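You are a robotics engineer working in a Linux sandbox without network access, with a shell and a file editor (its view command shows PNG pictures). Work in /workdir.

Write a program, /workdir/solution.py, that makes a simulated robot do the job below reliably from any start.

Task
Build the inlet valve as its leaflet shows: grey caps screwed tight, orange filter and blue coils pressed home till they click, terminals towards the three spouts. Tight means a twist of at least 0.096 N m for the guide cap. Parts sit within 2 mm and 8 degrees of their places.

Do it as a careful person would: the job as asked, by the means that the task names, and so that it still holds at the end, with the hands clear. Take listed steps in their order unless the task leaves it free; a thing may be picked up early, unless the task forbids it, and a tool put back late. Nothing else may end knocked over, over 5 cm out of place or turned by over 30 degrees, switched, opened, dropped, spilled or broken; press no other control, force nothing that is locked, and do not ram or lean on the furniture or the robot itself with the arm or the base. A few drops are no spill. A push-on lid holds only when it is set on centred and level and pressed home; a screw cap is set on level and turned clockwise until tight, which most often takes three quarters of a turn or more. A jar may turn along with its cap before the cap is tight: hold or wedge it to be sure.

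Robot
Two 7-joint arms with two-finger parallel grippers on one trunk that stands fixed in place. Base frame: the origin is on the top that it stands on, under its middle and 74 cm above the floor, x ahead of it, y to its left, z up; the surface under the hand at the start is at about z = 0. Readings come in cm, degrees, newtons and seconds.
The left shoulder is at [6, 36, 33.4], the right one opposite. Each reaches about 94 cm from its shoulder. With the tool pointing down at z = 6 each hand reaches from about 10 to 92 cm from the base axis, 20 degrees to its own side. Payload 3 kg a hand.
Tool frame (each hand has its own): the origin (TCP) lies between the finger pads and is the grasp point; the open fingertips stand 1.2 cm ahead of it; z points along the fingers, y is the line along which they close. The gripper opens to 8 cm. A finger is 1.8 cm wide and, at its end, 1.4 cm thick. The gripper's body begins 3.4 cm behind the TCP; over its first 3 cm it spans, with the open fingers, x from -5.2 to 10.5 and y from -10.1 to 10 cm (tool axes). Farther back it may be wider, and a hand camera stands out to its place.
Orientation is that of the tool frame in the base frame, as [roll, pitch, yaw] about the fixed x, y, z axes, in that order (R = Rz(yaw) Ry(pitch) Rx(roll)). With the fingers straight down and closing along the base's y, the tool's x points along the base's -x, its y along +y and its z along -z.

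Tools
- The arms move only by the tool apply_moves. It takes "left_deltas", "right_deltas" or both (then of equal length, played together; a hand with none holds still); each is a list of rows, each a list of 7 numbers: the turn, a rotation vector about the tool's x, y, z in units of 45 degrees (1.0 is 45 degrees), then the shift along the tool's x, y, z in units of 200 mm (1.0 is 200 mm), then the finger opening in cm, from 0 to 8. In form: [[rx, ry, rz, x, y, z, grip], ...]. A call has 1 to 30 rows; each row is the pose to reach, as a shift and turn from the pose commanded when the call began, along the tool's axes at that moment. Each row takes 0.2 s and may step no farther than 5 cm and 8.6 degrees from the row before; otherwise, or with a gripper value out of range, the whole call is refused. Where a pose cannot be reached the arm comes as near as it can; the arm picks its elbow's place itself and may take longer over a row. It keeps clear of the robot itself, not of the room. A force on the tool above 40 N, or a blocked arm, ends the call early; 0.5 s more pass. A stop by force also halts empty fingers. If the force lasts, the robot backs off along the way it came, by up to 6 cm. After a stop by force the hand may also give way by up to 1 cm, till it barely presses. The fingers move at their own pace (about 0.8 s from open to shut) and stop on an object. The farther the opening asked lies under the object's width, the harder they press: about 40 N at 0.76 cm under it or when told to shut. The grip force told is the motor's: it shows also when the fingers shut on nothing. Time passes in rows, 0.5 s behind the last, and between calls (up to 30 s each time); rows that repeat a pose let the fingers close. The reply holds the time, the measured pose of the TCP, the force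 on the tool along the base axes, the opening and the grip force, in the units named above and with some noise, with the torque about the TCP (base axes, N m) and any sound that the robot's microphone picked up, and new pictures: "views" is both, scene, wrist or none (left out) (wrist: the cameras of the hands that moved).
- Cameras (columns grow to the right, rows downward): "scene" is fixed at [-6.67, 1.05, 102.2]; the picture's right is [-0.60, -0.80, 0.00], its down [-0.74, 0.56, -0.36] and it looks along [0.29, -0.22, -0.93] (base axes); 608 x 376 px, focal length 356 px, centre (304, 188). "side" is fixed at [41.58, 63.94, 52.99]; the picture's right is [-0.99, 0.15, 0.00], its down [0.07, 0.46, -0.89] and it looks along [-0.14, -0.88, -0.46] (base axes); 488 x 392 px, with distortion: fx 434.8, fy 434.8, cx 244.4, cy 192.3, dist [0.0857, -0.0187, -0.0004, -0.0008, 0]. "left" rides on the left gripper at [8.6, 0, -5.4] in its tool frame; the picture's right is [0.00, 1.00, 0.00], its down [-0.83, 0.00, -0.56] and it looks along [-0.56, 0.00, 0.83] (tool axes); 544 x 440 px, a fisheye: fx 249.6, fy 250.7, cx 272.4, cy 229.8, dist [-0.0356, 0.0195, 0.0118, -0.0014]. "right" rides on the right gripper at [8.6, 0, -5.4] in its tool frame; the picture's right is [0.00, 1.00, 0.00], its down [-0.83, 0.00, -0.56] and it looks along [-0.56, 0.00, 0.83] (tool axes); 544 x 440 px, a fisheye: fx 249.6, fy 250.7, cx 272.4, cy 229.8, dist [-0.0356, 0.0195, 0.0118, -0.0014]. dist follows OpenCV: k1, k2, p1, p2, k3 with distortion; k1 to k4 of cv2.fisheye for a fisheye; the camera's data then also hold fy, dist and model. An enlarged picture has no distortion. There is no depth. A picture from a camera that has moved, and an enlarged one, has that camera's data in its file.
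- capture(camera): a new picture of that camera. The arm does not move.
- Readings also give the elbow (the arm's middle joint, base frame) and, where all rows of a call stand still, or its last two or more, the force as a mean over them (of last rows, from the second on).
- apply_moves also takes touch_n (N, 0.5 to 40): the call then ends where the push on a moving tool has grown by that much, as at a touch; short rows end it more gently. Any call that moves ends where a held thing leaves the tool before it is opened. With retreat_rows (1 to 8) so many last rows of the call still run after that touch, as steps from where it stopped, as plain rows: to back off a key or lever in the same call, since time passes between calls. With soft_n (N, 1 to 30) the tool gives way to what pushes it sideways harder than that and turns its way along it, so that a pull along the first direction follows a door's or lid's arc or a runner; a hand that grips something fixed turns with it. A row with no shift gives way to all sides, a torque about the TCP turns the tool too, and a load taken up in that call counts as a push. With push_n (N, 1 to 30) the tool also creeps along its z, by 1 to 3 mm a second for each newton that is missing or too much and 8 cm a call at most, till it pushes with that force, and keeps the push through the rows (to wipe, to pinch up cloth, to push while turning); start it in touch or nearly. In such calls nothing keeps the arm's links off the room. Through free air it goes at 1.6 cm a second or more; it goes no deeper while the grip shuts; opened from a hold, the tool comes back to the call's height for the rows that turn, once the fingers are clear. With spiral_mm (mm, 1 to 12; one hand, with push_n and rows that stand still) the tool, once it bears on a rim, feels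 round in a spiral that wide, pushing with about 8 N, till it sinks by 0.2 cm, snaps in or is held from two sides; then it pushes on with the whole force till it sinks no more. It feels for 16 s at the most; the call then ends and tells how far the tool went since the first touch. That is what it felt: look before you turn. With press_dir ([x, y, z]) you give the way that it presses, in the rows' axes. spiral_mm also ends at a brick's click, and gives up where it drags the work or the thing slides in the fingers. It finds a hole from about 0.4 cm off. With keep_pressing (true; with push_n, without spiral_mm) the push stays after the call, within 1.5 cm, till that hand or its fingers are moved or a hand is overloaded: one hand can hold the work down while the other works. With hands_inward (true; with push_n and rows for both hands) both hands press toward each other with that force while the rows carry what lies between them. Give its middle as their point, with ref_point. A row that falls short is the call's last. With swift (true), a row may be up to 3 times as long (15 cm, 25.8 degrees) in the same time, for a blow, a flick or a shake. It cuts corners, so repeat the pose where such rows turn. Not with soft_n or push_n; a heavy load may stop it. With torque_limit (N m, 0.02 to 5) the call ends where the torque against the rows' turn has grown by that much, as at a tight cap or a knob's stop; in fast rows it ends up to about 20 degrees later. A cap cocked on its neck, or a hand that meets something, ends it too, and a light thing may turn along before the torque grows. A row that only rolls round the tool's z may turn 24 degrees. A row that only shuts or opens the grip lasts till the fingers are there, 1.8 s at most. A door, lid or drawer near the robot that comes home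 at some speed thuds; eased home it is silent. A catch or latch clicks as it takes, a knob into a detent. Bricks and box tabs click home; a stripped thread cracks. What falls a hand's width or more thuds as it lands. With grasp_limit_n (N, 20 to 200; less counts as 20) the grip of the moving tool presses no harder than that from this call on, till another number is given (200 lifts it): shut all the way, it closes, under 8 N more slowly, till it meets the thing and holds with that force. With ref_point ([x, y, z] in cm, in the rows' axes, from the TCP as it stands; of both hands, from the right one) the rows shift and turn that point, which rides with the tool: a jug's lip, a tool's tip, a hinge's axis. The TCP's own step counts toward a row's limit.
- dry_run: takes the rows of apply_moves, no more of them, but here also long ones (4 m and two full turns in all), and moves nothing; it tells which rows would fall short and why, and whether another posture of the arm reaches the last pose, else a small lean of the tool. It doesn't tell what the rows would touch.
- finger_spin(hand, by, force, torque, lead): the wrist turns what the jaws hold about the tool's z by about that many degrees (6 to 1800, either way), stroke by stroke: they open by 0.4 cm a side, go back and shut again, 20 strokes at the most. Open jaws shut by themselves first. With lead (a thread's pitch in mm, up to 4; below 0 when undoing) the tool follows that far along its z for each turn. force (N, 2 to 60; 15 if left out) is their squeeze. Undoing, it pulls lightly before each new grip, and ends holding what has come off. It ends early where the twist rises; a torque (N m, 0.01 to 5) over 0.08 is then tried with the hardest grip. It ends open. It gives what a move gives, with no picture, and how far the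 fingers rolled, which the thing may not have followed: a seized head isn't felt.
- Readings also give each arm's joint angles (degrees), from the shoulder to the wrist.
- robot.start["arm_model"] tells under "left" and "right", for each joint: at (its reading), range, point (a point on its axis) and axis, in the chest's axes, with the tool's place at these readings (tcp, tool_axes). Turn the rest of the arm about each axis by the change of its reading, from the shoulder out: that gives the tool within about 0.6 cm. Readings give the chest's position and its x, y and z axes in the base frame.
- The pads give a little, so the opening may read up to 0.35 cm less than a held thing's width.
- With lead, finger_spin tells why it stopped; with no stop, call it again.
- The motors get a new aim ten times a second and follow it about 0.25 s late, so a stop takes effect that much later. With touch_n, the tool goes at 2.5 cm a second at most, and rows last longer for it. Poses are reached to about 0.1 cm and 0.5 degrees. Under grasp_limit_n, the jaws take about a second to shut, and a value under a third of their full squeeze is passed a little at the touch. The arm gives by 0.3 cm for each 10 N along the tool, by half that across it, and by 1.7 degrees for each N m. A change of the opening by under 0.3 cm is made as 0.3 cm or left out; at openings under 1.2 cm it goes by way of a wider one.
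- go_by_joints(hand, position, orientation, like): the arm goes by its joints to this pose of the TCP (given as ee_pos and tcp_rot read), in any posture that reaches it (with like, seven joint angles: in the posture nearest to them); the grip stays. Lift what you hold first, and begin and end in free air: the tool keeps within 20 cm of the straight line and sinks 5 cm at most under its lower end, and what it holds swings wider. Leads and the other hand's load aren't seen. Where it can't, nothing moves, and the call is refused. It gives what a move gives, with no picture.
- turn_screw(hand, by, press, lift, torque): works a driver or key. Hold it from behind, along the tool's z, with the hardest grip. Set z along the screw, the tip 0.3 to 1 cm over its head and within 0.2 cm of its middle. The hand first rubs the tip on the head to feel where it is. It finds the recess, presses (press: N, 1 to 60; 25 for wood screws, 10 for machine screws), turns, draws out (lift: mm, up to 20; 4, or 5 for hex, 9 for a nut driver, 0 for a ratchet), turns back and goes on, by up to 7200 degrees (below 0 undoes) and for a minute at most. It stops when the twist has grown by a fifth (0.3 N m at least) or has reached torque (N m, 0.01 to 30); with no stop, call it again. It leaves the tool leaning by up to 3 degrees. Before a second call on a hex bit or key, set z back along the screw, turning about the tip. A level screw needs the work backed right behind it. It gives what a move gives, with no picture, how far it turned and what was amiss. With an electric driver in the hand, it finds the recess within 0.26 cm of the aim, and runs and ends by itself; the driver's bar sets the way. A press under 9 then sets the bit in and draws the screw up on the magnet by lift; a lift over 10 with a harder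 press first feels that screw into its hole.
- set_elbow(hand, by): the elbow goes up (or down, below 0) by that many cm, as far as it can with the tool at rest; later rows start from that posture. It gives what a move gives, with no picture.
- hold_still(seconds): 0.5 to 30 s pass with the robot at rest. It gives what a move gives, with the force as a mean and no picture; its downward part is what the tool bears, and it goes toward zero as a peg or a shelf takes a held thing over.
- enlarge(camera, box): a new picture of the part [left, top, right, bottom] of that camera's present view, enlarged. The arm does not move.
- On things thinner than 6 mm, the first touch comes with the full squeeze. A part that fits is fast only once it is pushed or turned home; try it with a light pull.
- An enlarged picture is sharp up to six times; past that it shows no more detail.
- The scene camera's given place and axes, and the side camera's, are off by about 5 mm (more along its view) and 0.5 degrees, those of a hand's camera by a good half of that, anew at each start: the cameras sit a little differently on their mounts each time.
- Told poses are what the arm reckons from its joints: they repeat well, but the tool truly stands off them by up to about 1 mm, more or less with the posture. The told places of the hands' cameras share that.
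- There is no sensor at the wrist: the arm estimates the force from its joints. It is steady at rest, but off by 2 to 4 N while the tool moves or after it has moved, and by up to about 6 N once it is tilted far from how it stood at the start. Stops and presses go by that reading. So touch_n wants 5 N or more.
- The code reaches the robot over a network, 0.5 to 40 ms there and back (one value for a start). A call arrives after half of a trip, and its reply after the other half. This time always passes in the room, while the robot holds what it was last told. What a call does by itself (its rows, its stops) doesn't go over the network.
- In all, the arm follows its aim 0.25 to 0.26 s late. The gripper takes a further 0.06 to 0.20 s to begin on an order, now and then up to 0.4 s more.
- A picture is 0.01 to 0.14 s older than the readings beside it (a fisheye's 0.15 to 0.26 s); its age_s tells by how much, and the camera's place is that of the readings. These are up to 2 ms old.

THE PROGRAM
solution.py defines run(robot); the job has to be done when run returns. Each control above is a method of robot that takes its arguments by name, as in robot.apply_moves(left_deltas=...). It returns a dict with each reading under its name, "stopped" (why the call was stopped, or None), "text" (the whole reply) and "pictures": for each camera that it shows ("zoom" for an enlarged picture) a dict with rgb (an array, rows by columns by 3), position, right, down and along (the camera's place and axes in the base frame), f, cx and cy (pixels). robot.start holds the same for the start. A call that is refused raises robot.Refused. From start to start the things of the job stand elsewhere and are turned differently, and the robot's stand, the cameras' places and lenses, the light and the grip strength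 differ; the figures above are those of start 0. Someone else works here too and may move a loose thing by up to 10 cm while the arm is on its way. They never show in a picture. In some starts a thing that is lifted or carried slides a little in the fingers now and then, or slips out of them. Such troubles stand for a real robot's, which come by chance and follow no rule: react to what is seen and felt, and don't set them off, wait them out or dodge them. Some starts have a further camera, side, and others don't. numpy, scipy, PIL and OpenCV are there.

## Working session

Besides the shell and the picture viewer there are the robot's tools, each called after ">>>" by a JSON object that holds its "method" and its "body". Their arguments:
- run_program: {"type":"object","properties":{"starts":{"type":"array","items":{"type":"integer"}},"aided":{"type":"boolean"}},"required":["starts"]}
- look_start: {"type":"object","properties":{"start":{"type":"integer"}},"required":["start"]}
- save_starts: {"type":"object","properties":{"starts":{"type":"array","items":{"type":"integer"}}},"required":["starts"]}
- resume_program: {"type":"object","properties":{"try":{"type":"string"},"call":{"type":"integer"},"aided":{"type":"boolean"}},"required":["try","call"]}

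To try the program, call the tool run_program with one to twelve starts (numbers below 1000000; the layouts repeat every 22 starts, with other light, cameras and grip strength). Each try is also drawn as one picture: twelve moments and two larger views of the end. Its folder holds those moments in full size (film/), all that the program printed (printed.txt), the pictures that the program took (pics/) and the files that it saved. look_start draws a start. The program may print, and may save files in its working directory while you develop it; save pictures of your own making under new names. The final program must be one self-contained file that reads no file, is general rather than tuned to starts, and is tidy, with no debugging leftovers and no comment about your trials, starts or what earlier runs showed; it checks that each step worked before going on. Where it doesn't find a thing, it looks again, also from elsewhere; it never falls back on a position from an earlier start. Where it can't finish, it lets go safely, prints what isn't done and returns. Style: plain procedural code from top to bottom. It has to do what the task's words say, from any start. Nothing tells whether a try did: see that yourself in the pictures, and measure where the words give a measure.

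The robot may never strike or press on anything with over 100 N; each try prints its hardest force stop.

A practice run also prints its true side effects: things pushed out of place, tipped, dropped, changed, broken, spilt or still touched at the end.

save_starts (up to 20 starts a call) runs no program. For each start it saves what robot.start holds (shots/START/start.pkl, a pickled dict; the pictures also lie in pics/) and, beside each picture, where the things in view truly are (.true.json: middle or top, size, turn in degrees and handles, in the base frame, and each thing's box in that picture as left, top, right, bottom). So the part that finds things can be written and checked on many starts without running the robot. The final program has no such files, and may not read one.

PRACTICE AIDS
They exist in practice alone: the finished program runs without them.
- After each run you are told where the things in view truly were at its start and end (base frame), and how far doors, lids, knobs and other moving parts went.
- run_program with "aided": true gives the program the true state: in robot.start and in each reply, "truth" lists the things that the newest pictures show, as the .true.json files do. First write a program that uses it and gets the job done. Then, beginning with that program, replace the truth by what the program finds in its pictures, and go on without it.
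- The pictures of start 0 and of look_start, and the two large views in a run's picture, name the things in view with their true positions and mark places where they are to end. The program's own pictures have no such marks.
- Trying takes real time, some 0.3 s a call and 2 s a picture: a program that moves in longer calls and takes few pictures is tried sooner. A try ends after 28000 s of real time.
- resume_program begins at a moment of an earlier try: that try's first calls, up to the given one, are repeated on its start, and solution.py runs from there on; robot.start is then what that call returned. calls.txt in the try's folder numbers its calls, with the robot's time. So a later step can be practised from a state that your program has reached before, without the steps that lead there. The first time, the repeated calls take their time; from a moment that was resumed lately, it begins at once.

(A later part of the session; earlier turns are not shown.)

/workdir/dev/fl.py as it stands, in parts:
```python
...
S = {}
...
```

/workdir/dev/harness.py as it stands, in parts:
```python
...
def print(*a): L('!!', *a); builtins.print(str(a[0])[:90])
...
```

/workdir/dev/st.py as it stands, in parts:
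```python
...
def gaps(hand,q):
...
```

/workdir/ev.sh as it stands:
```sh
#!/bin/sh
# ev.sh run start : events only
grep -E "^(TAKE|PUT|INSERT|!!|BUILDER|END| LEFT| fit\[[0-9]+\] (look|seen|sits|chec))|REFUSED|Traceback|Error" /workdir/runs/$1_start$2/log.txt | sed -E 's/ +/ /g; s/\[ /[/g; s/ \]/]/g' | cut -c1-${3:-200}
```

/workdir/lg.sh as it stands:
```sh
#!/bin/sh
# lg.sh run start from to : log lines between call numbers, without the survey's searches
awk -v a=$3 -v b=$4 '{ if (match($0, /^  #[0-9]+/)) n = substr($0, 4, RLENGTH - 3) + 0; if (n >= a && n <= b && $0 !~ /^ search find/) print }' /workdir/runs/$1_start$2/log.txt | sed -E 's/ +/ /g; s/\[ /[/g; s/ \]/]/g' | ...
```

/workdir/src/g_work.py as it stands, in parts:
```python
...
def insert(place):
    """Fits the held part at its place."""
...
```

```bash
cd /workdir; ./ev.sh 033 7 200 | grep -v REFUSED | head -40; ./lg.sh 033 7 135 172 260
```

```text
BUILDER ['right', 'left'] {'left': (array([0.52, -0.13, 0.37]), array([-0.2 , 0.26, 0.2])), 'right': (array([-0.08, 0.33, 0.1]), array([0.14, 0.22, 0.03]))} -79.0 73.0 15 real 547
TAKE coil right at [17.2 -45.44 1.4] hold 0 0 ((0, 0), (0, 0)) lean -40 fits False cost 12.4 open 4.8 way 3 h14 #68 real 646
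 fit[15] look_at coil share 0.93 at [17.24 -45.32 1.4] tilt 0.0 moved [-0.04 0.02 0.] [0.01 -0.01 3.21] TRUE [17.1, -45.3, 1.4] tilt 0 yaw -87.0
 fit[16] look_at_held coil share 0.89 at [24.42 -51.03 13.14] tilt 0.4 moved [0.05 -0.04 -0.05] [-0.23 -0.49 0.] TRUE [24.3, -51.0, 13.1] tilt 0 yaw -87.0
PUT coil at [45. -64. 0.] lean -35 tilt 5 cost 7.2 goal z 2.45 #84
 fit[17] look_at_held coil share 0.91 at [45.24 -64.07 3.4] tilt 5.1 moved [0.22 0.01 0.12] [-0.18 -0.02 0.06] TRUE [45.1, -64.0, 3.3] tilt 5 yaw 60.0
TAKE filter right at [11.44 -21.18 1.4] hold 2 0 ((0, 0), (0, 0)) lean -40 fits False cost 7.4 open 4.0 way 2 h14 #95 real 771
!! the right arm finds no way to the posture planned
TAKE filter right at [11.44 -21.18 1.4] hold 2 0 ((0, 0), (0, 0)) lean -40 fits False cost 6.5 open 4.0 way 2 h12 #119 real 815
 fit[18] look_at filter share 0.93 at [11.63 -21.13 1.4] tilt 0.0 moved [-0. 0.01 -0.] [-0. 0. -0.21] TRUE [11.5, -21.1, 1.4] tilt 0 yaw 40.0
 fit[19] look_at_held filter share 0.85 at [11.72 -21.18 11.51] tilt 1.1 moved [-0.13 -0.1 0.07] [0.03 -1.22 0.02] TRUE [11.6, -21.2, 11.6] tilt 0 yaw 40.0
PUT filter at [19. 2. 0.] lean -40 tilt 0 cost 6.7 goal z 1.78 #132
 fit[20] look_at_held filter share 0.91 at [19.1 1.96 3.34] tilt 0.8 moved [-0.08 -0.11 0.07] [0.11 -0.67 0.06] TRUE [19.0, 2.0, 3.4] tilt 0 yaw 40.0
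TAKE filter right at [18.99 1.98 1.4] hold 0 0 ((0, 0), (0, 0)) lean -0 fits True cost 3.6 open 2.0 way 2 h14 #142 real 883
 fit[21] look_at filter share 0.87 at [19.1 1.93 1.4] tilt 0.0 moved [-0.04 0.01 -0.] [-0. 0. 0.06] TRUE [19.0, 2.0, 1.4] tilt 0 yaw 39.0
 fit[22] look_at_held filter share 0.82 at [19.17 1.78 12.48] tilt 1.4 moved [-0.02 -0.05 -0.09] [-0.1 -1.38 -0.] TRUE [19.1, 1.8, 12.4] tilt 0 yaw 40.0
INSERT ('filter', 5.6, 0.0) #155
!! the right hand does not get to where it should
INSERT ('filter', 5.6, 0.0) #169
!! the right hand does not get to where it should
INSERT ('filter', 5.6, 0.0) #174
!! the right hand does not get to where it should
INSERT ('filter', 5.6, 0.0) #179
!! the right hand does not get to where it should
INSERT ('filter', 5.6, 0.0) #184
!! the right hand does not get to where it should
INSERT ('filter', 5.6, 0.0) #189
!! the right hand does not get to where it should
INSERT ('filter', 5.6, 0.0) #194
!! the right hand does not get to where it should
INSERT ('filter', 5.6, 0.0) #199
!! the right hand does not get to where it should
INSERT ('filter', 5.6, 0.0) #204
!! the right hand does not get to where it should
INSERT ('filter', 5.6, 0.0) #209
!! the right hand does not get to where it should
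PUT filter at [43. -16. 0.] lean -0 tilt 0 cost 4.4 goal z 2.93 #214
 fit[23] look_at_held filter share 0.83 at [43.07 -16. 3.29] tilt 1.1 moved [-0.02 -0.07 0.09] [-0.19 -0.91 0.07] TRUE [43.1, -16.1, 3.4] tilt 0 yaw 120.0
!! Not fitted: filter, diaphragm, diaphragm, diaphragm, plunger, plunger, plunger, cap, cap, cap, coil, coil, coil
END 334s real 984 cpu 131 rss 222 {'command': 1, 'draw_map': 3, 'route': 2, 'search': 71, 'fit': 10, 'take_stock': 80, 'plan_fetch': 27, 'plan_fitting': 1, 'plan_direct': 3, 'plan_put_down': 11}
 #137 256s ap r n16 {'touch_n': 6} [19.15 2.26 1.77] q[4 69 64 120 -50 83 45] F[2.0, 1.6, 3.0] op 2.21 37.3 stopped in row 16 (right hand): TOUCH
 #138 257s ap r n1 [19.14 2.26 1.77] q[4 69 64 120 -50 83 45] F[2.0, 1.5, 2.3] op 3.01 0.1
 #139 258s ap r n1 [19.14 2.26 1.76] q[4 69 64 120 -50 83 45] F[2.0, 1.4, 2.4] op 4.41 0.2
 #140 259s ap r n2 [19.8 3.31 3.31] q[4 68 65 118 -48 85 44] F[0.6, -1.1, -0.2] op 4.41 0.1
 #141 260s ap r n3 {'touch_n': 15} [19.8 3.37 5.24] q[3 66 67 119 -46 86 44] F[1.4, -0.3, -0.7] op 4.41 0.0
 #142 261s ap r n3 [19.84 3.4 14.12] q[-2 60 77 120 -39 93 45] F[0.6, 0.5, -0.7] op 4.41 0.1
STEP #142
TAKE filter right at [18.99 1.98 1.4] hold 0 0 ((0, 0), (0, 0)) lean -0 fits True cost 3.6 open 2.0 way 2 h14 #142 real 883
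 #143 263s ap r n1 [19.83 3.42 14.04] q[-2 60 77 120 -39 93 44] F[0.6, 0.2, -0.4] op 2.02 0.0
 #144 265s go r dq 4 [19.02 1.99 13.99] q[-26 71 90 149 -80 74 83] F[1.0, 0.1, 0.2] op 2.02 0.0
 search look_at filter 0.89 [19.14 1.92 1.4] off 0.16 tilt 0
 fit[21] look_at filter share 0.87 at [19.1 1.93 1.4] tilt 0.0 moved [-0.04 0.01 -0.] [-0. 0. 0.06] TRUE [19.0, 2.0, 1.4] tilt 0 yaw 39.0
 #147 268s ap r n1 [18.99 1.98 14.02] q[-26 71 91 149 -80 74 82] F[1.0, 0.3, -0.3] op 2.02 0.1
 #148 269s ap r n1 [19.06 1.91 14.01] q[-26 71 91 149 -80 74 82] F[0.9, 0.7, 0.4] op 2.02 0.0
 #149 273s ap r n9 {'touch_n': 8} [19.11 1.95 5.95] q[-20 72 77 147 -91 68 84] F[1.2, 0.5, 2.5] op 2.02 0.1
 #150 274s ap r n4 {'touch_n': 8} [19.12 1.88 2.93] q[-18 74 72 145 -95 66 86] F[1.2, -0.3, 2.9] op 2.02 0.0
 #151 275s ap r n1 {'grasp_limit_n': 200} [19.12 1.89 2.93] q[-18 74 72 145 -95 66 86] F[1.2, -0.2, 3.1] op 0.31 37.5
 #152 277s ap r n2 {'touch_n': 15} [19.12 1.84 4.95] q[-20 72 75 147 -92 67 85] F[0.9, 1.3, -0.7] op 0.31 37.2
 #153 278s ap r n4 [19.12 1.78 13.94] q[-26 71 90 149 -79 74 82] F[0.1, 0.3, -0.2] op 0.31 37.4
 fit[22] look_at_held filter share 0.82 at [19.17 1.78 12.48] tilt 1.4 moved [-0.02 -0.05 -0.09] [-0.1 -1.38 -0.] TRUE [19.1, 1.8, 12.4] tilt 0 yaw 40.0
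STEP #155
INSERT ('filter', 5.6, 0.0) #155
 #156 REFUSED go_by_joints was refused: it found no way there; nothing moved [-116. 63. 97. 166. -76. 66. -42.]
 #157 282s go r dq 2 [35.3 -15.96 14.43] q[-72 64 94 158 -77 68 20] F[1.6, 1.0, 1.2] op 0.31 36.5
 #158 REFUSED go_by_joints was refused: it found no way there; nothing moved [-116. 63. 97. 166. -76. 66. -42.]
 #159 REFUSED go_by_joints was refused: it found no way there; nothing moved [-94. 65. 96. 162. -77. 68. -11.]
 #160 283s go r dq 2 [37.09 -21.22 14.38] q[-82 64 95 160 -76 68 4] F[1.1, 1.4, 2.1] op 0.31 36.8
 #161 REFUSED go_by_joints was refused: it found no way there; nothing moved [-94. 65. 96. 162. -77. 68. -11.]
 #162 284s go r dq 2 [37.52 -23.93 14.35] q[-88 64 96 161 -76 67 -3] F[0.4, 2.6, 1.1] op 0.31 36.4
 #163 REFUSED go_by_joints was refused: it found no way there; nothing moved [-94. 65. 96. 162. -77. 68. -11.]
 #164 285s ap r n1 [37.88 -26.58 14.32] q[-93 72 95 161 -80 74 -10] F[-0.2, 1.6, -0.8] op 0.31 37.2
 #165 REFUSED go_by_joints was refused: it found no way there; nothing moved [-116. 63. 97. 166. -76. 66. -42.]
 #166 REFUSED go_by_joints was refused: it found no way there; nothing moved [-105. 64. 96. 164. -76. 67. -27.]
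 #167 REFUSED go_by_joints was refused: it found no way there; nothing moved [-100. 65. 96. 163. -77. 67. -19.]
 #168 286s ap r n1 [37.93 -26.78 14.33] q[-93 72 95 161 -80 74 -11] F[0.6, 2.4, -0.3] op 0.31 36.8 right hand out of reach, approached as far as the arm can: row 1 (row 1: the arm would meet the robot's body; short by 2.4 cm and 3.0 degrees)
!! the right hand does not get to where it should
STEP #169
INSERT ('filter', 5.6, 0.0) #169
 #170 REFUSED go_by_joints was refused: it found no way there; nothing moved [-121. 47. 103. 167. -66. 51. -47.]
 #171 REFUSED go_by_joints was refused: it found no way there; nothing moved [-107. 59. 99. 164. -73. 62. -29.]
 #172 REFUSED go_by_joints was refused: it found no way there; nothing moved [-100. 65. 97. 163. -76. 68. -20.]
```

```bash
cd /workdir; cat dev/legs.py | head -50; grep -h " go [lr] dq" runs/0[23]*/log.txt | awk '{print $6}' | sort -n | uniq -c; grep -E " go [lr] dq [0-9]{2}" runs/0[23]*/log.txt | sed -E 's/ +/ /g' | cut -c1-250
```

```text
import pickle
np.set_printoptions(precision=1,suppress=True,linewidth=170)
def set_map(heights):
    solid = heights[..., None] > np.arange(MAP_CELLS[2])
    bench["distance"] = (ndimage.distance_transform_edt(~solid) - 0.5).astype(np.float32)
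def best_reach(options):
    best = (np.inf, None, None, None)
    for cost, hand, frames in sorted(options, key=lambda o: o[0]):
        cost += 1.5 * (np.abs(joints_of(other(hand)) - PARKED).max() > 8)
        if cost < best[0]:
            more, joints = reach(hand, frames)
            if cost + more < best[0]: best = (cost + more, hand, joints, frames)
    return best
def run(r):
    global robot
    robot = r; now.update(r.start); t0=time.time()
    views=[]; truths=[r.start.get('truth')]
    for hand in HANDS:
        asked[hand]=8.0; mount[hand]=np.eye(4); lenses[hand]=view_of(r.start['pictures'][hand],hand)
    GX,GY=np.meshgrid(np.arange(MAP_CELLS[0])+MAP_CORNER[0],np.arange(MAP_CELLS[1])+MAP_CORNER[1],indexing='ij')
    H=np.where(np.hypot(GX-6,np.abs(GY)-36)<14,0,TALLEST)
    set_map(H)
    for hand in HANDS: rise(hand,38)
    c=np.vstack([balls_at(h,q)[0] for h in HANDS for q in (joints_of(h),PARKED)])
    bench['side wall']=min(-52,c[:,1].min()-5); bench['far wall']=max(68,c[:,0].max()+5)
    P=np.array([t['centre'] for t in r.start['truth'] if t['name']=='valve plunger']); rack=(P.min(0)+P.max(0))/2; bench['side wall']=rack[1]-57
    seat=np.array([26.0 if rack[1]>2 else 31.0,rack[1]-22.5,0])
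    H[GX<50]=0; H[(GY>rack[1]+10)&(GX>15)&(GX<50)]=10; H[GX>=48]=np.where(GY[GX>=48]>rack[1]+10,14,np.minimum(28,2+(GX[GX>=48]-48)*2.6)); set_map(H)
    things.append(dict(kind='valve',pose=pose(seat)))
    legs=[]; real=r.go_by_joints
    class P:
        Refused=r.Refused
        def __getattr__(s,n): return getattr(r,n)
        def go_by_joints(s,**k):
            L=dict(hand=k['hand'],a=joints_of(k['hand']),b=np.array(k['like']),o=joints_of(other(k['hand'])),t=now['time_s']); legs.append(L)
            try: x=real(**k)
            except r.Refused as e: L['why']=str(e); raise
            L['got']=np.array(x[k['hand']+'_joint angles']); L['dt']=x['time_s']-L['t']; L['text']=x['text']; return x
    robot=P(); rng=np.random.default_rng(); hand='right'
    while time.time()-t0<520:
        if rng.random()<.2: hand=other(hand)
        p=np.array([rng.uniform(10,46),rng.uniform(rack[1]-48,rack[1]+8),rng.choice([12,14])])
        if rng.random()<.4: p[:2]=seat[:2]+rng.normal(0,3,2)
        T=pose(p)@pointing_down(rng.uniform(0,360),rng.choice([0,0,0,20,-30,-55]))
        c,q=reach(hand,[T,raised(T,-5)])
        if q is None or c>12: continue
        try: travel(hand,q)
        except Trouble as e: legs.append(dict(trouble=str(e)))
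    pickle.dump(legs,open('views.pkl','wb')); print(len(legs),sum('why' in l for l in legs))
    434 0
    509 1
    405 2
    232 3
    111 4
     54 5
     38 6
     20 7
     14 8
      5 9
      3 10
      4 11
      1 12
      3 13
      1 15
      1 16
      1 18
      1 20
      1 24
      1 28
      1 35
      1 36
      1 38
      1 41
      1 45
      1 84
      1 101
      1 113
      1 135
runs/020_start4/log.txt: #267 414s go l dq 11 [48.28 2.45 35.25] q[ 23 -2 32 127 -66 70 78] F[0.7, -3.6, 0.4] op 2.27 0.0
runs/020_start6/log.txt: #55 82s go r dq 38 [ 50.92 -62.76 65.61] q[ -40 -31 11 128 -101 29 43] F[-1.1, 1.9, 1.6] op 8.0 0.1
runs/020_start6/log.txt: #135 234s go r dq 11 [ 47.25 -38.47 62.64] q[ 1 -46 10 140 110 -9 -125] F[-2.2, -1.0, -0.7] op 0.9 2.9
runs/020_start6/log.txt: #280 432s go l dq 12 [ 47.67 -32.52 20.18] q[ 64 72 8 26 -39 87 -80] F[-1.6, -1.4, -1.5] op 2.83 0.0
runs/025_start4/log.txt: #470 700s go r dq 84 [ 22.54 -50.61 13.97] q[ -6 -6 -16 162 151 -25 -74] F[-1.6, 2.2, -0.9] op 1.05 36.7 the right forearm leant on something, up to 24 N stopped (right hand): the arm was blocked
runs/027_start2/log.txt: #369 696s go r dq 11 [ 37.97 -47.48 13.96] q[ -14 -2 -1 152 -14 54 -197] F[-0.5, -2.3, -0.5] op 3.42 0.1
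runs/027_start2/log.txt: #384 720s go r dq 24 [ 35.98 -52.14 20.88] q[ -26 1 34 163 -82 89 -119] F[0.4, -2.1, 0.7] op 1.05 31.1
runs/027_start4/log.txt: #344 602s go r dq 10 [ 47.11 -13.63 17.59] q[ -2 0 38 151 71 5 -2] F[-1.3, 1.9, -0.8] op 1.01 36.9
runs/027_start6/log.txt: #26 45s go r dq 18 [ 39.88 -62.93 44.61] q[ -67 0 51 111 -46 117 -122] F[0.8, 0.3, 1.7] op 8.0 0.0
runs/027_start6/log.txt: #261 456s go r dq 11 [ 38.65 -44.3 13.3 ] q[-54 -1 56 156 129 -10 -41] F[-0.9, 0.8, -0.2] op 0.59 36.7
runs/027_start6/log.txt: #291 496s go r dq 35 [18.71 -0.22 46.34] q[ -77 58 124 158 -112 -12 60] F[-0.9, -2.5, 2.9] op 2.27 0.1
runs/027_start6/log.txt: #499 884s go r dq 135 [ 53.15 -11.59 25.87] q[-137 4 165 140 -41 27 -46] F[-2.6, -0.1, 0.5] op 2.78 0.0
runs/027_start6/log.txt: #500 895s go r dq 101 [31.42 -7.4 18.35] q[-122 1 165 142 13 64 -50] F[-0.4, -3.5, 1.2] op 2.78 0.1
runs/027_start6/log.txt: #501 904s go r dq 10 [ 42.18 -41.44 21.35] q[ 37 2 -64 140 36 82 -40] F[-1.8, -1.5, 0.8] op 2.78 0.1
runs/027_start6/log.txt: #628 1306s go r dq 41 [ 31.27 -43.4 7.3 ] q[-151 -20 123 154 -132 -22 56] F[-2.1, -2.8, -0.8] op 1.09 36.6 stopped (right hand): the force on the tool passed its limit at 41 N (the readings are from after the stop)
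runs/027_start6/log.txt: #632 1312s go r dq 36 [ 31.22 -43.43 7.51] q[-144 -22 116 156 -126 -23 50] F[-1.6, -3.3, 1.4] op 1.07 36.5 stopped (right hand): the force on the tool passed its limit at 45 N (the readings are from after the stop)
runs/027_start6/log.txt: #638 1318s go r dq 20 [ 31.22 -43.5 8.08] q[-138 -24 108 157 -120 -26 50] F[-3.5, -1.7, 1.9] op 1.05 36.9 stopped (right hand): the force on the tool passed its limit at 45 N (the readings are from after the stop)
runs/030_start0/log.txt: #73 156s go r dq 15 [41.05 17.81 36.37] q[ 37 3 21 122 -64 27 -10] F[0.0, -0.7, 0.4] op 3.04 0.1
runs/033_start10/log.txt: #56 98s go r dq 10 [ 34.27 -10.35 18.66] q[ -80 17 123 152 149 -5 -123] F[-0.5, -0.3, -1.2] op 8.0 0.1
runs/033_start13/log.txt: #86 169s go r dq 13 [ 42.63 -15.91 15.26] q[ 52 0 -9 155 89 -4 -10] F[0.1, -0.4, -2.4] op 3.23 23.4
runs/033_start2/log.txt: #54 94s go r dq 113 [ 61.87 -18.19 70.3 ] q[ -76 -42 58 88 -135 -26 10] F[2.0, 0.6, 0.4] op 8.01 0.0
runs/033_start5/log.txt: #57 97s go r dq 45 [ 55.12 -48.87 70.95] q[ 8 -31 -9 119 -75 52 43] F[-2.4, -0.8, -0.7] op 7.99 0.0
runs/033_start5/log.txt: #163 344s go r dq 16 [ 33.52 -39.62 20.7 ] q[-43 0 40 141 -6 91 -28] F[-3.9, 1.9, -0.2] op 6.59 0.0
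runs/033_start6/log.txt: #25 49s go r dq 13 [ 47.74 -19.94 42.18] q[ -74 1 106 106 -23 108 -143] F[1.2, -1.7, 0.5] op 8.0 0.1
runs/033_start6/log.txt: #134 252s go r dq 13 [ 12.67 -18.94 6.42] q[ 37 8 47 167 142 -10 61] F[-1.0, 0.4, 0.1] op 2.77 0.0
runs/033_start9/log.txt: #55 87s go r dq 28 [ 56.57 -33.1 71.33] q[ 44 -35 -24 115 -54 51 -40] F[-3.9, 0.5, 0.0] op 8.0 0.0 the right forearm leant on something, up to 123 N hardest press of base, trunk or arm so far: 74 N stopped (right hand): the a
```

```bash
cd /workdir; ls runs/033_start9 runs/033_start9/film | head -40; sed -n 50,58p runs/033_start9/calls.txt | cut -c1-400; cat runs/033_start9/printed.txt | tail -20 | cut -c1-400
```

```text
runs/033_start9:
calls.txt
film
film.png
fits.pkl
log.txt
pics
printed.txt
solution.py
states.pkl

runs/033_start9/film:
00_0s.png
01_5s.png
02_12s.png
03_18s.png
04_42s.png
05_49s.png
06_61s.png
07_67s.png
08_74s.png
09_81s.png
10_87s.png
11_89s.png
50 76.2 s enlarge
51 80.7 s go_by_joints
52 82.7 s go_by_joints
53 84.5 s go_by_joints
54 87.4 s go_by_joints
55 88.9 s go_by_joints
the right arm was stopped (right hand): the arm was blocked (forearm on something outside)
Not fitted: filter, diaphragm, diaphragm, diaphragm, plunger, plunger, plunger, cap, cap, 
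```

```bash
cd /workdir; ./lg.sh 033 2 51 60 200; echo; ./lg.sh 033 5 53 62 200; echo; ./lg.sh 020 6 52 58 200; echo; ./lg.sh 027 6 288 293 200;  ./lg.sh 027 6 496 502 200; ./lg.sh 027 2 381 386 200; grep -h REFUSED runs/02[5-9]*/log.txt runs/03*/log.txt | grep go_by | sed -E 's/.*moved//' | sort | uniq -c | sort -rn | head -120 | awk '{printf "%s | ", $0} END {print ""}' | sed -E 's/ +/ /g; s/\.//g'
```

```text
 #52 88s go l dq 4 [53.19 2.25 41.69] q[39 -1 -4 109 0 64 -69] F[-1.7, -1.5, -1.0] op 8.01 0.1
 #53 90s go l dq 0 [48.94 36.08 65.73] q[0 -25 0 100 0 90 0] F[-1.1, -3.3, 0.5] op 8.01 0.1
 #54 94s go r dq 113 [61.87 -18.19 70.3] q[-76 -42 58 88 -135 -26 10] F[2.0, 0.6, 0.4] op 8.01 0.0
 #55 97s go r dq 2 [56.01 -25.45 48.29] q[0 -15 1 118 -144 -27 -79] F[2.1, 0.7, 0.1] op 8.01 0.2
 #56 100s go r dq 4 [31. -23.51 12.02] q[75 12 -55 147 -158 -28 -162] F[1.6, 0.1, 0.0] op 8.01 0.3
 #59 105s go r dq 1 [31. -23.48 12.02] q[79 13 -60 148 -155 -28 -46] F[1.1, 0.0, 0.0] op 8.01 0.1

 #53 91s go l dq 1 [56.36 -0.54 42.64] q[28 7 11 97 -10 70 -63] F[0.2, 1.7, 0.1] op 7.99 0.1
 #54 93s go l dq 1 [48.91 35.98 65.73] q[1 -25 -1 100 0 90 0] F[0.4, -0.1, 0.1] op 7.99 0.0
 #55 REFUSED go_by_joints was refused: it found no way there; nothing moved [-37. -34. 21. 122. -51. 32. 32.]
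 #56 95s go r dq 0 [52.77 -46.78 69.35] q[-18 -29 10 111 -26 62 16] F[-0.5, 0.1, -0.6] op 7.99 0.0
 #57 97s go r dq 45 [55.12 -48.87 70.95] q[8 -31 -9 119 -75 52 43] F[-2.4, -0.8, -0.7] op 7.99 0.0
 #58 100s go r dq 5 [49.05 -42.39 26.04] q[-61 -22 47 147 -135 -7 76] F[0.3, -1.8, 1.3] op 7.99 0.1
 #59 102s go r dq 6 [30.86 -33.67 12.05] q[-100 -19 94 156 -139 -29 69] F[0.3, 0.4, -1.1] op 7.99 0.2
 #62 106s go r dq 3 [30.87 -33.66 12.05] q[-101 -17 96 155 -142 -29 -48] F[-0.2, 0.7, 0.0] op 7.99 0.0

 #53 77s go l dq 1 [54.37 -9.6 37.6] q[21 27 38 81 -37 86 -40] F[-1.0, -0.3, 0.2] op 8.0 0.1
 #54 79s go l dq 1 [48.9 36.04 65.77] q[-1 -25 0 100 0 90 0] F[-0.2, -1.1, -0.4] op 8.0 0.1
 #55 82s go r dq 38 [50.92 -62.76 65.61] q[-40 -31 11 128 -101 29 43] F[-1.1, 1.9, 1.6] op 8.0 0.1
 #56 86s go r dq 4 [31.03 -38.5 12.04] q[-114 -16 98 155 -144 -28 79] F[1.7, -1.4, -0.5] op 8.0 0.0

 #288 REFUSED go_by_joints was refused: it found no way there; nothing moved [-76. 56. 99. 166. -72. 60. 28.]
 #289 REFUSED go_by_joints was refused: it found no way there; nothing moved [-72. 74. 110. 166. -72. 59. 33.]
 #290 REFUSED go_by_joints was refused: it found no way there; nothing moved [-70. 82. 115. 166. -72. 59. 35.]
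 #291 496s go r dq 35 [18.71 -0.22 46.34] q[-77 58 124 158 -112 -12 60] F[-0.9, -2.5, 2.9] op 2.27 0.1
 #292 REFUSED go_by_joints was refused: it found no way there; nothing moved [-76. 56. 99. 166. -72. 60. 28.]
 #293 498s go r dq 1 [31.41 -2.35 30.8] q[-76 58 111 162 -92 25 44] F[-2.0, -1.1, 0.1] op 2.27 0.0
 #497 871s ap r n1 [31.05 -38.51 11.97] q[-124 -11 109 153 -152 -27 -119] F[-1.7, 0.6, -1.4] op 2.78 0.1
 #498 881s go r dq 1 [34.09 12.41 36.31] q[-67 2 112 124 -117 -20 -65] F[-0.4, -2.1, 0.7] op 2.78 0.1
 #499 884s go r dq 135 [53.15 -11.59 25.87] q[-137 4 165 140 -41 27 -46] F[-2.6, -0.1, 0.5] op 2.78 0.0
 #500 895s go r dq 101 [31.42 -7.4 18.35] q[-122 1 165 142 13 64 -50] F[-0.4, -3.5, 1.2] op 2.78 0.1
 #501 904s go r dq 10 [42.18 -41.44 21.35] q[37 2 -64 140 36 82 -40] F[-1.8, -1.5, 0.8] op 2.78 0.1
 #502 906s go r dq 3 [46.25 -42.23 14.02] q[89 60 -91 153 86 63 -87] F[-1.2, 0.5, -2.8] op 2.78 0.2
 search look_at cap 0.73 [47.18 -41.95 1.31] off 0.10 tilt 110
 fit[67] look_at cap share 0.61 at [47.19 -41.92 1.39] tilt 112.4 moved [0.01 0.03 0.08] [0.44 -1.84 2.15] TRUE [47.1, -41.9, 1.3] tilt 111 yaw -158.0
 #381 REFUSED go_by_joints was refused: it found no way there; nothing moved [-61. 2. 77. 166. -104. 102. -93.]
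 #382 718s go r dq 8 [31.82 -51.51 16.62] q[-30 0 31 159 -59 77 -145] F[-1.9, -2.7, 1.5] op 1.05 30.4
 #383 REFUSED go_by_joints was refused: it found no way there; nothing moved [-61. 2. 77. 166. -104. 102. -93.]
 #384 720s go r dq 24 [35.98 -52.14 20.88] q[-26 1 34 163 -82 89 -119] F[0.4, -2.1, 0.7] op 1.05 31.1
 #385 REFUSED go_by_joints was refused: it found no way there; nothing moved [-61. 2. 77. 166. -104. 102. -93.]
 #386 REFUSED go_by_joints was refused: it found no way there; nothing moved [-56. 2. 68. 164. -93. 96. -106.]
 18 [-76 56 99 166 -72 60 28] | 15 [-76 56 99 166 -72 60 -77] | 9 [-121 47 103 167 -66 51 -47] | 9 [-107 59 99 164 -73 62 -29] | 9 [-100 65 97 163 -76 68 -20] | 9 [ -76 56 99 166 -72 60 -197] | 8 [-57 87 87 167 -55 103 68] | 8 [ 47 70 59 61 -57 75 -112] | 7 [ 54 62 41 63 -39 68 -117] | 5 [-88 11 74 153 155 -26 -67] | 5 [-44 80 94 162 -84 82 -92] | 4 [-76 56 99 166 -72 60 -47] | 4 [-76 56 99 166 -72 60 73] | 4 [ 61 57 27 64 -25 65 -77] | 3 [-94 65 96 162 -77 68 -11] | 3 [-76 56 99 166 -72 60 -2] | 3 [-116 63 97 166 -76 66 -42] | 3 [ 69 54 14 64 -13 63 -97] | 3 [ -76 56 99 166 -72 60 -122] | 3 [ -61 2 77 166 -104 102 -93] | 2 [-84 16 69 149 153 -28 -82] | 2 [-81 17 89 154 -46 73 25] | 2 [-80 46 105 167 -64 50 23] | 2 [-79 11 95 150 131 -16 -64] | 2 [-78 8 66 153 157 -25 -67] | 2 [-76 13 74 153 152 -27 -67] | 2 [-76 12 74 153 153 -27 -67] | 2 [-72 11 70 152 157 -26 -72] | 2 [-71 45 105 166 -64 59 -32] | 2 [-65 68 104 165 -64 78 -72] | 2 [-50 61 101 164 -71 65 -99] | 2 [-49 60 100 164 -71 64 -99] | 2 [-48 59 99 163 -72 63 -98] | 2 [-46 3 77 154 156 -25 -77] | 2 [-36 -36 48 132 108 -25 -19] | 2 [-23 -10 76 154 104 8 43] | 2 [-121 -14 110 150 -150 -28 68] | 2 [-108 -11 109 153 -154 -26 68] | 2 [ 61 57 27 64 -25 65 -92] | 2 [ 54 62 41 63 -39 68 -87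] | 2 [ 54 62 41 63 -39 68 -72] | 2 [ 47 70 59 61 -57 75 -67] | 2 [ 118 -17 -102 153 144 -29 -132] | 2 [ 108 -15 -104 152 147 -28 -147] | 2 [ 100 -16 -107 151 146 -29 -157] | 2 [ -93 -11 108 153 -156 -26 68] | 2 [ -76 56 99 166 -72 60 -167] | 2 [ -66 51 107 166 -61 42 -176] | 2 [ 50 48 39 74 -33 88 -122] | 1 [145 -2 -93 141 104 17 -69] | 1 [-96 12 71 152 154 -26 -62] | 1 [-90 -21 76 158 115 12 19] | 1 [-88 0 74 150 131 -8 -67] | 1 [-81 46 105 167 -64 50 -82] | 1 [-80 62 110 165 -75 77 -10] | 1 [-80 47 104 167 -65 51 -81] | 1 [-80 47 104 167 -65 51 24] | 1 [-80 46 105 167 -64 50 -82] | 1 [-78 16 89 154 -16 46 3] | 1 [-76 68 113 166 -83 87 -21] | 1 [-76 57 108 163 -87 33 40] | 1 [-76 57 105 164 -82 42 36] | 1 [-76 31 104 135 156 -25 -63] | 1 [-75 52 99 165 -62 57 25] | 1 [-74 21 88 151 -40 35 48] | 1 [-73 58 107 164 -87 14 53] | 1 [-73 53 98 165 -61 56 24] | 1 [-72 74 110 166 -72 59 33] | 1 [-71 56 106 163 -75 70 -87] | 1 [-70 82 115 166 -72 59 35] | 1 [-69 59 102 166 -82 3 62] | 1 [-67 68 114 166 -76 38 48] | 1 [-63 74 122 166 -78 27 36] | 1 [-61 1 73 157 128 -10 -80] | 1 [-61 0 73 157 129 -10 -84] | 1 [-59 -12 112 113 36 73 55] | 1 [-58 -37 75 134 107 22 46] | 1 [-47 60 91 167 -49 85 48] | 1 [-38 -22 64 157 111 22 -23] | 1 [-37 -34 21 122 -51 32 32] | 1 [-30 -4 83 150 105 7 -32] | 1 [-22 20 79 95 -28 75 34] | 1 [-15 -3 54 152 131 -1 -16] | 1 [-12 9 73 122 4 43 90] | 1 [-12 0 49 151 70 5 -1] | 1 [-116 -56 91 156 75 49 3] | 1 [-110 -5 106 151 -123 -12 67] | 1 [-107 -1 99 154 -80 4 49] | 1 [-105 64 96 164 -76 67 -27] | 1 [-105 52 92 154 -69 58 43] | 1 [-100 65 96 163 -77 67 -19] | 1 [ 64 0 -22 155 87 -4 -8] | 1 [ 51 -1 -59 149 -12 61 52] | 1 [ 50 -3 -55 113 -5 138 8] | 1 [ 47 70 59 61 -57 75 -82] | 1 [ 33 -29 -18 121 -54 23 -58] | 1 [ 32 37 34 102 -26 49 48] | 1 [ -99 -60 76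 150 48 94 -201] | 1 [ -98 -1 104 152 -127 -10 69] | 1 [ -88 -19 84 152 3 64 -135] | 1 [ -80 46 105 167 -64 50 -202] | 1 [ -80 46 104 167 -65 51 -202] | 1 [ -80 46 104 167 -65 50 -201] | 1 [ -77 -23 108 141 55 38 -102] | 1 [ -71 54 103 166 -67 51 -186] | 1 [ -56 2 68 164 -93 96 -106] | 1 [ -53 51 104 165 -65 56 -103] | 1 [ -52 63 84 159 -126 108 -42] | 1 [ -52 50 103 165 -65 55 -102] | 1 [ -51 41 102 165 -62 46 -102] | 1 [ -50 48 102 164 -66 53 -101] | 1 [ 94 -3 -100 151 124 -10 -108] | 1 [ 62 54 28 59 -24 72 -108] | 1 [ 61 57 27 64 -25 65 -122] | 1 [ 61 57 27 64 -25 65 -107] | 1 [ 54 58 41 61 -33 74 -108] | 1 [ 51 52 36 72 -52 72 -104] | 1 [ 50 72 58 52 -57 76 -113] | 1 [ 49 68 57 57 -53 79 -103] | 1 [ 49 66 51 63 -57 78 -115] | 
```

```bash
cd /workdir; cat > /tmp/q.py <<'E'
import sys; sys.path.insert(0,'/workdir/dev')
from st import *
from scipy.spatial.transform import Rotation
def info(h,q):
    q=np.array(q,float); T=S['tool_at'](h,q); J=S['jacobians'](h,*S['link_frames'](h,q))[0]
    print(q.astype(int), gaps(h,q), 'eul',Rotation.from_matrix(T[:3,:3]).as_euler('xyz',degrees=True).round(), 'sv',np.linalg.svd(J,compute_uv=False)[-2:].round(1))
for q in ([33,-29,-18,121,-54,23,-58],[-37,-34,21,122,-51,32,32],[8,-31,-9,119,-75,52,43],[-40,-31,11,128,-101,29,43],[-76,-42,58,88,-135,-26,10],[-18,-29,10,111,-26,62,16],[16,-27,-9,111,-27,56,-29],[-58,-37,75,134,107,22,46],[-36,-36,48,132,108,-25,-19]): info('right',q)
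print()
for q in ([-94,65,96,162,-77,68,-11],[-88,64,96,161,-76,67,-3],[-93,72,95,161,-80,74,-10],[-44,80,94,162,-84,82,-92],[-36,73,90,155,-72,88,-90],[-52,38,104,165,-60,44,-104],[-50,48,102,164,-66,53,-101],[-51,41,102,165,-62,46,-102],[-76,56,99,166,-72,60,28],[-61,2,77,166,-104,102,-93],[-26,1,34,163,-82,89,-119],[-56,2,68,164,-93,96,-106],[-57,87,87,167,-55,103,68],[60,73,-89,163,67,63,-26],[-62,26,116,167,-45,34,-113],[-86,-77,109,162,59,101,-74],[-92,-59,108,164,50,86,-65],[-31,-40,16,166,-46,35,-56]): info('right',q)
E
python /tmp/q.py
```

```text
[ 33 -29 -18 121 -54  23 -58] tool [ 59. -25.  70.] other 45.2 trunk 48.8 bases 33.7 pole 25.2 own 18.8 (18,37) lee 53 eul [-110.  -16.  -84.] sv [12.2  6.3]
[-37 -34  21 122 -51  32  32] tool [ 55. -48.  71.] other 39.4 trunk 40.2 bases 33.2 pole 19.6 own 20.6 (18,39) lee 52 eul [-114.   53. -158.] sv [11.4  8. ]
[  8 -31  -9 119 -75  52  43] tool [ 55. -49.  71.] other 46.1 trunk 45.8 bases 33.5 pole 25.0 own 19.5 (18,39) lee 55 eul [-115.   54. -160.] sv [13.   9.7]
[ -40  -31   11  128 -101   29   43] tool [ 52. -62.  66.] other 41.7 trunk 40.8 bases 33.5 pole 22.2 own 20.9 (18,39) lee 46 eul [ -88.   25. -148.] sv [12.3  6.2]
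[ -76  -42   58   88 -135  -26   10] tool [ 62. -19.  70.] other 32.7 trunk 35.3 bases 32.0 pole 16.7 own 17.5 (18,37) lee 7 eul [-102.  -73.  -85.] sv [12.   5.2]
[-18 -29  10 111 -26  62  16] tool [ 53. -47.  68.] other 44.2 trunk 43.2 bases 33.7 pole 23.5 own 18.0 (18,39) lee 63 eul [-153.   40.  171.] sv [12.8 10. ]
[ 16 -27  -9 111 -27  56 -29] tool [ 57. -37.  68.] other 46.3 trunk 47.1 bases 33.9 pole 24.9 own 18.3 (18,37) lee 63 eul [-138.   19. -130.] sv [12.4  9.9]
[-58 -37  75 134 107  22  46] tool [ 61. -19.  39.] other 31.4 trunk 37.7 bases 32.8 pole 12.9 own 21.2 (18,40) lee 40 eul [128. -29.  86.] sv [11.5  5.2]
[-36 -36  48 132 108 -25 -19] tool [ 52. -37.  59.] other 35.8 trunk 39.7 bases 32.9 pole 14.3 own 17.2 (18,37) lee 8 eul [101.  33.  70.] sv [9.8 3.2]

[-94  65  96 162 -77  68 -11] tool [ 38. -27.  14.] other 51.0 trunk 29.3 bases 21.9 pole 29.9 own 9.5 (5,22) lee 12 eul [-179.   -0. -102.] sv [12.3 11.4]
[-88  64  96 161 -76  67  -3] tool [ 37. -23.  15.] other 47.8 trunk 27.0 bases 23.1 pole 30.6 own 10.1 (5,22) lee 13 eul [-179.    0. -105.] sv [12.5 11.5]
[-93  72  95 161 -80  74 -10] tool [ 38. -27.  15.] other 51.3 trunk 29.8 bases 22.4 pole 30.0 own 10.0 (5,22) lee 13 eul [-179.    0. -102.] sv [13.  11.5]
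[-44  80  94 162 -84  82 -92] tool [20. -6. 14.] other 23.2 trunk 8.0 bases 23.1 pole 14.7 own 9.5 (5,22) lee 12 eul [180.  -1.  30.] sv [13.6 11. ]
[-36  73  90 155 -72  88 -90] tool [20. -9. 12.] other 23.5 trunk 6.8 bases 20.9 pole 14.5 own 13.3 (5,22) lee 19 eul [166.  10.  25.] sv [15.5 12.1]
[ -52   38  104  165  -60   44 -104] tool [19. -6. 14.] other 23.4 trunk 7.4 bases 22.6 pole 14.2 own 8.2 (5,22) lee 9 eul [180.  -0.  31.] sv [9.8 9.4]
[ -50   48  102  164  -66   53 -101] tool [19. -6. 15.] other 23.0 trunk 7.7 bases 23.3 pole 14.4 own 8.6 (5,22) lee 10 eul [180.  -0.  32.] sv [11.2 10.3]
[ -51   41  102  165  -62   46 -102] tool [19. -7. 14.] other 23.6 trunk 7.3 bases 22.3 pole 14.2 own 8.1 (5,22) lee 9 eul [-180.    1.   30.] sv [10.2  9.6]
[-76  56  99 166 -72  60  28] tool [ 29. -16.  14.] other 37.0 trunk 16.5 bases 20.3 pole 24.5 own 7.4 (5,22) lee 8 eul [-180.   -1. -120.] sv [11.2 10.8]
[ -61    2   77  166 -104  102  -93] tool [ 42. -48.  26.] other 48.3 trunk 29.8 bases 17.6 pole 30.8 own 7.5 (5,22) lee 8 eul [ 77. -11.  29.] sv [13.9  2.2]
[ -26    1   34  163  -82   89 -119] tool [ 36. -52.  21.] other 46.8 trunk 32.3 bases 19.3 pole 27.2 own 8.9 (1,19) lee 11 eul [94. 13.  1.] sv [14.4  8. ]
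[ -56    2   68  164  -93   96 -106] tool [ 39. -51.  23.] other 48.8 trunk 31.8 bases 18.6 pole 30.5 own 8.8 (2,21) lee 10 eul [85.  1. 13.] sv [14.4  3.6]
[-57  87  87 167 -55 103  68] tool [ 11. -21.  14.] other 31.5 trunk 8.1 bases 7.9 pole 13.7 own 4.8 (5,39) lee 7 eul [ 180.  -41. -135.] sv [17.5 11. ]
[ 60  73 -89 163  67  63 -26] tool [ 21. -63.  14.] other 33.5 trunk 26.5 bases 19.2 pole 23.6 own 9.8 (0,22) lee 11 eul [-160.    0.  111.] sv [12.9 11.4]
[ -62   26  116  167  -45   34 -113] tool [19. -7. 14.] other 23.6 trunk 7.7 bases 22.5 pole 14.5 own 7.8 (5,22) lee 7 eul [180.   0.  29.] sv [10.   7.7]
[-86 -77 109 162  59 101 -74] tool [ 18. -40.   8.] other 20.2 trunk 14.5 bases 2.9 pole 9.3 own 5.3 (3,39) lee 12 eul [ 159.  -50. -161.] sv [17.6 11.5]
[-92 -59 108 164  50  86 -65] tool [ 17. -40.   8.] other 23.8 trunk 25.2 bases 2.8 pole 14.8 own 5.3 (3,39) lee 10 eul [ 159.  -51. -161.] sv [16.3 10.2]
[-31 -40  16 166 -46  35 -56] tool [ 41. -52.  31.] other 39.4 trunk 39.1 bases 28.5 pole 17.5 own 10.6 (1,19) lee 8 eul [-152.  -35. -115.] sv [11.4  8.3]
```

```bash
cd /workdir; cat > /tmp/q2.py <<'E'
exec(open('/tmp/q.py').read().split('for q in')[0])
h='right'
def null(q):
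    J=S['jacobians'](h,*S['link_frames'](h,q))[0]; return np.linalg.svd(J.T)[2][-1]
def ik(q,T):
    q=np.array(q,float)[None]
    for _ in range(10): q,s=S['follow'](h,q,T)
    return q[0],s
for a,b,got in (([-18,-29,10,111,-26,62,16],[-37,-34,21,122,-51,32,32],[8,-31,-9,119,-75,52,43]),([16,-27,-9,111,-27,56,-29],[33,-29,-18,121,-54,23,-58],[44,-35,-24,115,-54,51,-40])):
    b=np.array(b,float); T=S['tool_at'](h,b); q,s=ik(a,T); print('ik from current',q,s)
    print('manifold from like')
    for sg in (1,-1):
        q=b.copy(); d=null(q)*sg
        for k in range(16):
            n=null(q); n*=np.sign(n@d); d=n; q=ik(q+12*n,T)[0]
            print('  ',q.round(), round(np.linalg.norm(q-b)), S['leeway'](q).round())
        print()
# pair gaps
B=S['BALLS']
def pg(q):
    c=S['balls_at'](h,np.array(q,float))[0]
    return np.array([[np.linalg.norm(c[i]-c[j])-B[i,4]-B[j,4] for j in (17,18,19,20,21,22)] for i in (5,6,7)]).round(1).tolist()
for tag,q in (('R',[-94,65,96,162,-77,68,-11]),('ok',[-88,64,96,161,-76,67,-3]),('gl',[-93,72,95,161,-80,74,-10]),('R',[-44,80,94,162,-84,82,-92]),('gl',[-52,38,104,165,-60,44,-104]),('R',[-50,48,102,164,-66,53,-101]),('R',[-51,41,102,165,-62,46,-102]),('R',[-76,56,99,166,-72,60,28]),('R',[-61,2,77,166,-104,102,-93]),('ok',[-26,1,34,163,-82,89,-119]),('R',[-56,2,68,164,-93,96,-106]),('R',[-57,87,87,167,-55,103,68]),('gl',[-62,26,116,167,-45,34,-113]),('ok',[-31,-40,16,166,-46,35,-56]),('R',[-52,63,84,159,-126,108,-42]),('R',[-69,59,102,166,-82,3,62]),('ok',[-76,58,111,162,-92,25,44])): print(tag,q,pg(q))
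E
python /tmp/q2.py
```

```text
ik from current [-31.3  -32.79  17.33 121.49 -55.26  34.4   34.36] [0.]
manifold from like
   [-29. -32.  16. 121. -57.  35.  35.] 12 53.0
   [-21. -31.  11. 121. -62.  39.  38.] 24 53.0
   [-12. -31.   5. 120. -66.  42.  40.] 36 54.0
   [ -4. -30.  -1. 120. -70.  46.  41.] 48 54.0
   [  5. -31.  -7. 120. -74.  50.  42.] 60 54.0
   [ 14. -31. -12. 119. -78.  54.  43.] 71 55.0
   [ 23. -33. -18. 119. -82.  58.  44.] 83 55.0
   [ 32. -34. -23. 119. -85.  62.  45.] 95 55.0
   [ 41. -37. -28. 119. -89.  67.  45.] 106 55.0
   [ 50. -40. -32. 119. -93.  73.  45.] 118 55.0
   [ 58. -43. -35. 119. -97.  78.  44.] 129 55.0
   [  66.  -48.  -37.  119. -102.   84.   44.] 140 51.0
   [  73.  -52.  -39.  120. -107.   90.   42.] 151 47.0
   [  80.  -57.  -40.  120. -112.   97.   40.] 161 42.0
   [  87.  -62.  -40.  121. -117.  103.   38.] 171 37.0
   [  93.  -67.  -40.  121. -123.  109.   35.] 181 32.0

   [-44. -36.  26. 123. -45.  29.  28.] 12 51.0
   [-51. -38.  30. 124. -37.  26.  24.] 24 50.0
   [-56. -41.  33. 124. -30.  24.  18.] 36 50.0
   [-61. -43.  36. 125. -21.  22.  13.] 47 49.0
   [-65. -45.  39. 125. -13.  21.   7.] 59 49.0
   [-69. -48.  42. 126.  -4.  21.   1.] 71 48.0
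   [-73. -50.  44. 126.   5.  21.  -6.] 82 48.0
   [-76. -53.  46. 125.  14.  21. -12.] 94 46.0
   [-80. -56.  48. 125.  23.  23. -18.] 105 43.0
   [-84. -59.  49. 124.  32.  25. -24.] 117 40.0
   [-87. -63.  50. 123.  40.  27. -30.] 128 36.0
   [-91. -67.  50. 122.  49.  31. -35.] 139 32.0
   [-96. -72.  50. 121.  56.  35. -39.] 150 27.0
   [-101.  -77.   49.  121.   64.   40.  -43.] 160 22.0
   [-106.  -82.   47.  120.   70.   46.  -46.] 169 17.0
   [-111.  -87.   44.  119.   77.   52.  -48.] 178 12.0

ik from current [ 25.3  -28.17 -12.34 121.77 -47.95  20.36 -61.66] [0.]
manifold from like
   [ 41. -30. -23. 120. -60.  26. -55.] 12 54.0
   [ 49. -32. -29. 120. -65.  30. -52.] 24 54.0
   [ 57. -35. -33. 119. -70.  34. -50.] 36 55.0
   [ 65. -38. -37. 119. -76.  38. -48.] 48 55.0
   [ 72. -42. -40. 118. -81.  44. -47.] 59 56.0
   [ 80. -46. -43. 118. -86.  50. -46.] 71 53.0
   [ 87. -51. -44. 118. -91.  56. -46.] 82 48.0
   [ 94. -57. -44. 118. -96.  63. -46.] 93 42.0
   [ 100.  -62.  -44.  118. -101.   70.  -47.] 104 37.0
   [ 106.  -68.  -43.  119. -106.   76.  -49.] 115 31.0
   [ 113.  -73.  -42.  119. -111.   83.  -50.] 126 26.0
   [ 119.  -79.  -40.  120. -116.   89.  -53.] 136 20.0
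   [ 125.  -84.  -38.  120. -121.   95.  -55.] 147 15.0
   [ 131.  -89.  -36.  121. -127.  101.  -59.] 158 10.0
   [ 137.  -93.  -33.  122. -133.  106.  -62.] 169 6.0
   [ 144.  -97.  -30.  123. -139.  111.  -66.] 179 2.0

   [ 25. -28. -12. 122. -48.  20. -62.] 12 52.0
   [ 18. -28.  -7. 123. -42.  18. -66.] 24 51.0
   [ 11. -28.  -1. 123. -35.  16. -70.] 36 49.0
   [  5. -28.   4. 124. -28.  15. -75.] 48 48.0
   [ -1. -28.   9. 125. -21.  14. -80.] 60 47.0
   [ -6. -29.  14. 125. -13.  13. -86.] 71 46.0
   [-11. -30.  18. 125.  -5.  13. -92.] 83 46.0
   [-16. -31.  23. 125.   3.  13. -98.] 95 46.0
   [ -21.  -32.   27.  125.   11.   13. -104.] 106 46.0
   [ -25.  -33.   31.  125.   19.   14. -110.] 118 47.0
   [ -30.  -35.   35.  124.   27.   15. -116.] 130 48.0
   [ -35.  -36.   38.  123.   35.   16. -121.] 141 49.0
   [ -40.  -39.   42.  122.   44.   19. -127.] 153 52.0
   [ -45.  -42.   45.  121.   51.   22. -132.] 164 53.0
   [ -51.  -45.   47.  120.   59.   26. -136.] 174 54.0
   [ -57.  -50.   49.  119.   66.   30. -140.] 185 49.0

R [-94, 65, 96, 162, -77, 68, -11] [[6.2, 2.5, 1.0, 5.8, 3.6, 9.5], [6.9, 7.0, 9.9, 16.5, 15.0, 19.4], [7.2, 9.1, 13.4, 20.1, 19.0, 22.5]]
ok [-88, 64, 96, 161, -76, 67, -3] [[6.5, 2.9, 1.6, 6.4, 4.2, 10.1], [7.3, 7.4, 10.4, 16.9, 15.4, 19.8], [7.5, 9.4, 13.7, 20.4, 19.3, 22.8]]
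gl [-93, 72, 95, 161, -80, 74, -10] [[6.4, 2.7, 1.3, 6.3, 4.0, 10.0], [7.2, 7.2, 10.2, 16.8, 15.3, 19.8], [7.4, 9.3, 13.6, 20.3, 19.2, 22.8]]
R [-44, 80, 94, 162, -84, 82, -92] [[6.0, 2.1, 0.5, 5.7, 3.3, 9.5], [6.8, 6.8, 9.7, 16.4, 14.8, 19.4], [7.1, 8.9, 13.2, 20.0, 18.9, 22.5]]
gl [-52, 38, 104, 165, -60, 44, -104] [[6.2, 3.2, 1.9, 5.2, 3.8, 8.2], [6.6, 7.0, 9.9, 15.8, 14.6, 18.3], [7.0, 9.2, 13.4, 19.5, 18.8, 21.7]]
R [-50, 48, 102, 164, -66, 53, -101] [[6.1, 2.8, 1.4, 5.3, 3.6, 8.6], [6.6, 6.9, 9.8, 16.0, 14.7, 18.7], [7.0, 9.1, 13.3, 19.7, 18.8, 22.0]]
R [-51, 41, 102, 165, -62, 46, -102] [[6.0, 2.8, 1.4, 5.0, 3.5, 8.1], [6.5, 6.8, 9.7, 15.7, 14.5, 18.3], [6.9, 9.0, 13.3, 19.5, 18.7, 21.7]]
R [-76, 56, 99, 166, -72, 60, 28] [[5.1, 1.4, -0.5, 3.9, 2.0, 7.4], [5.7, 5.7, 8.7, 15.1, 13.7, 17.9], [6.2, 8.2, 12.4, 19.0, 18.0, 21.4]]
R [-61, 2, 77, 166, -104, 102, -93] [[5.1, 1.3, -0.6, 4.0, 2.0, 7.5], [5.6, 5.5, 8.5, 15.0, 13.5, 17.9], [6.1, 8.0, 12.3, 18.9, 17.9, 21.4]]
ok [-26, 1, 34, 163, -82, 89, -119] [[8.4, 4.9, 3.7, 8.8, 6.3, 12.7], [6.5, 6.4, 9.4, 16.1, 14.5, 19.1], [6.8, 8.7, 13.0, 19.7, 18.6, 22.2]]
R [-56, 2, 68, 164, -93, 96, -106] [[5.9, 2.0, 0.3, 5.3, 3.0, 9.0], [6.1, 6.0, 8.9, 15.7, 14.1, 18.7], [6.5, 8.3, 12.6, 19.4, 18.3, 21.9]]
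R [-57, 87, 87, 167, -55, 103, 68] [[5.3, 2.0, 0.4, 3.8, 2.4, 6.8], [6.2, 6.7, 9.6, 15.2, 14.2, 17.6], [6.7, 9.0, 13.2, 19.1, 18.5, 21.1]]
gl [-62, 26, 116, 167, -45, 34, -113] [[7.2, 5.3, 4.5, 5.9, 5.6, 7.8], [6.9, 7.8, 10.6, 15.6, 14.9, 17.6], [7.3, 9.9, 14.0, 19.4, 19.1, 21.2]]
ok [-31, -40, 16, 166, -46, 35, -56] [[9.7, 6.7, 5.7, 9.8, 7.8, 13.2], [7.1, 8.0, 10.9, 15.9, 15.2, 18.0], [7.5, 10.1, 14.2, 19.7, 19.3, 21.4]]
R [-52, 63, 84, 159, -126, 108, -42] [[8.2, 5.7, 5.0, 8.3, 6.9, 11.2], [8.9, 9.7, 12.7, 18.2, 17.2, 20.7], [8.9, 11.3, 15.5, 21.4, 20.7, 23.5]]
R [-69, 59, 102, 166, -82, 3, 62] [[5.0, 0.9, -1.2, 3.8, 1.6, 7.5], [5.5, 5.3, 8.3, 14.9, 13.4, 17.9], [6.0, 7.8, 12.1, 18.9, 17.8, 21.4]]
ok [-76, 58, 111, 162, -92, 25, 44] [[6.4, 2.6, 1.0, 6.2, 3.8, 10.1], [6.8, 6.7, 9.7, 16.4, 14.8, 19.4], [7.1, 8.9, 13.2, 20.0, 18.9, 22.5]]
```

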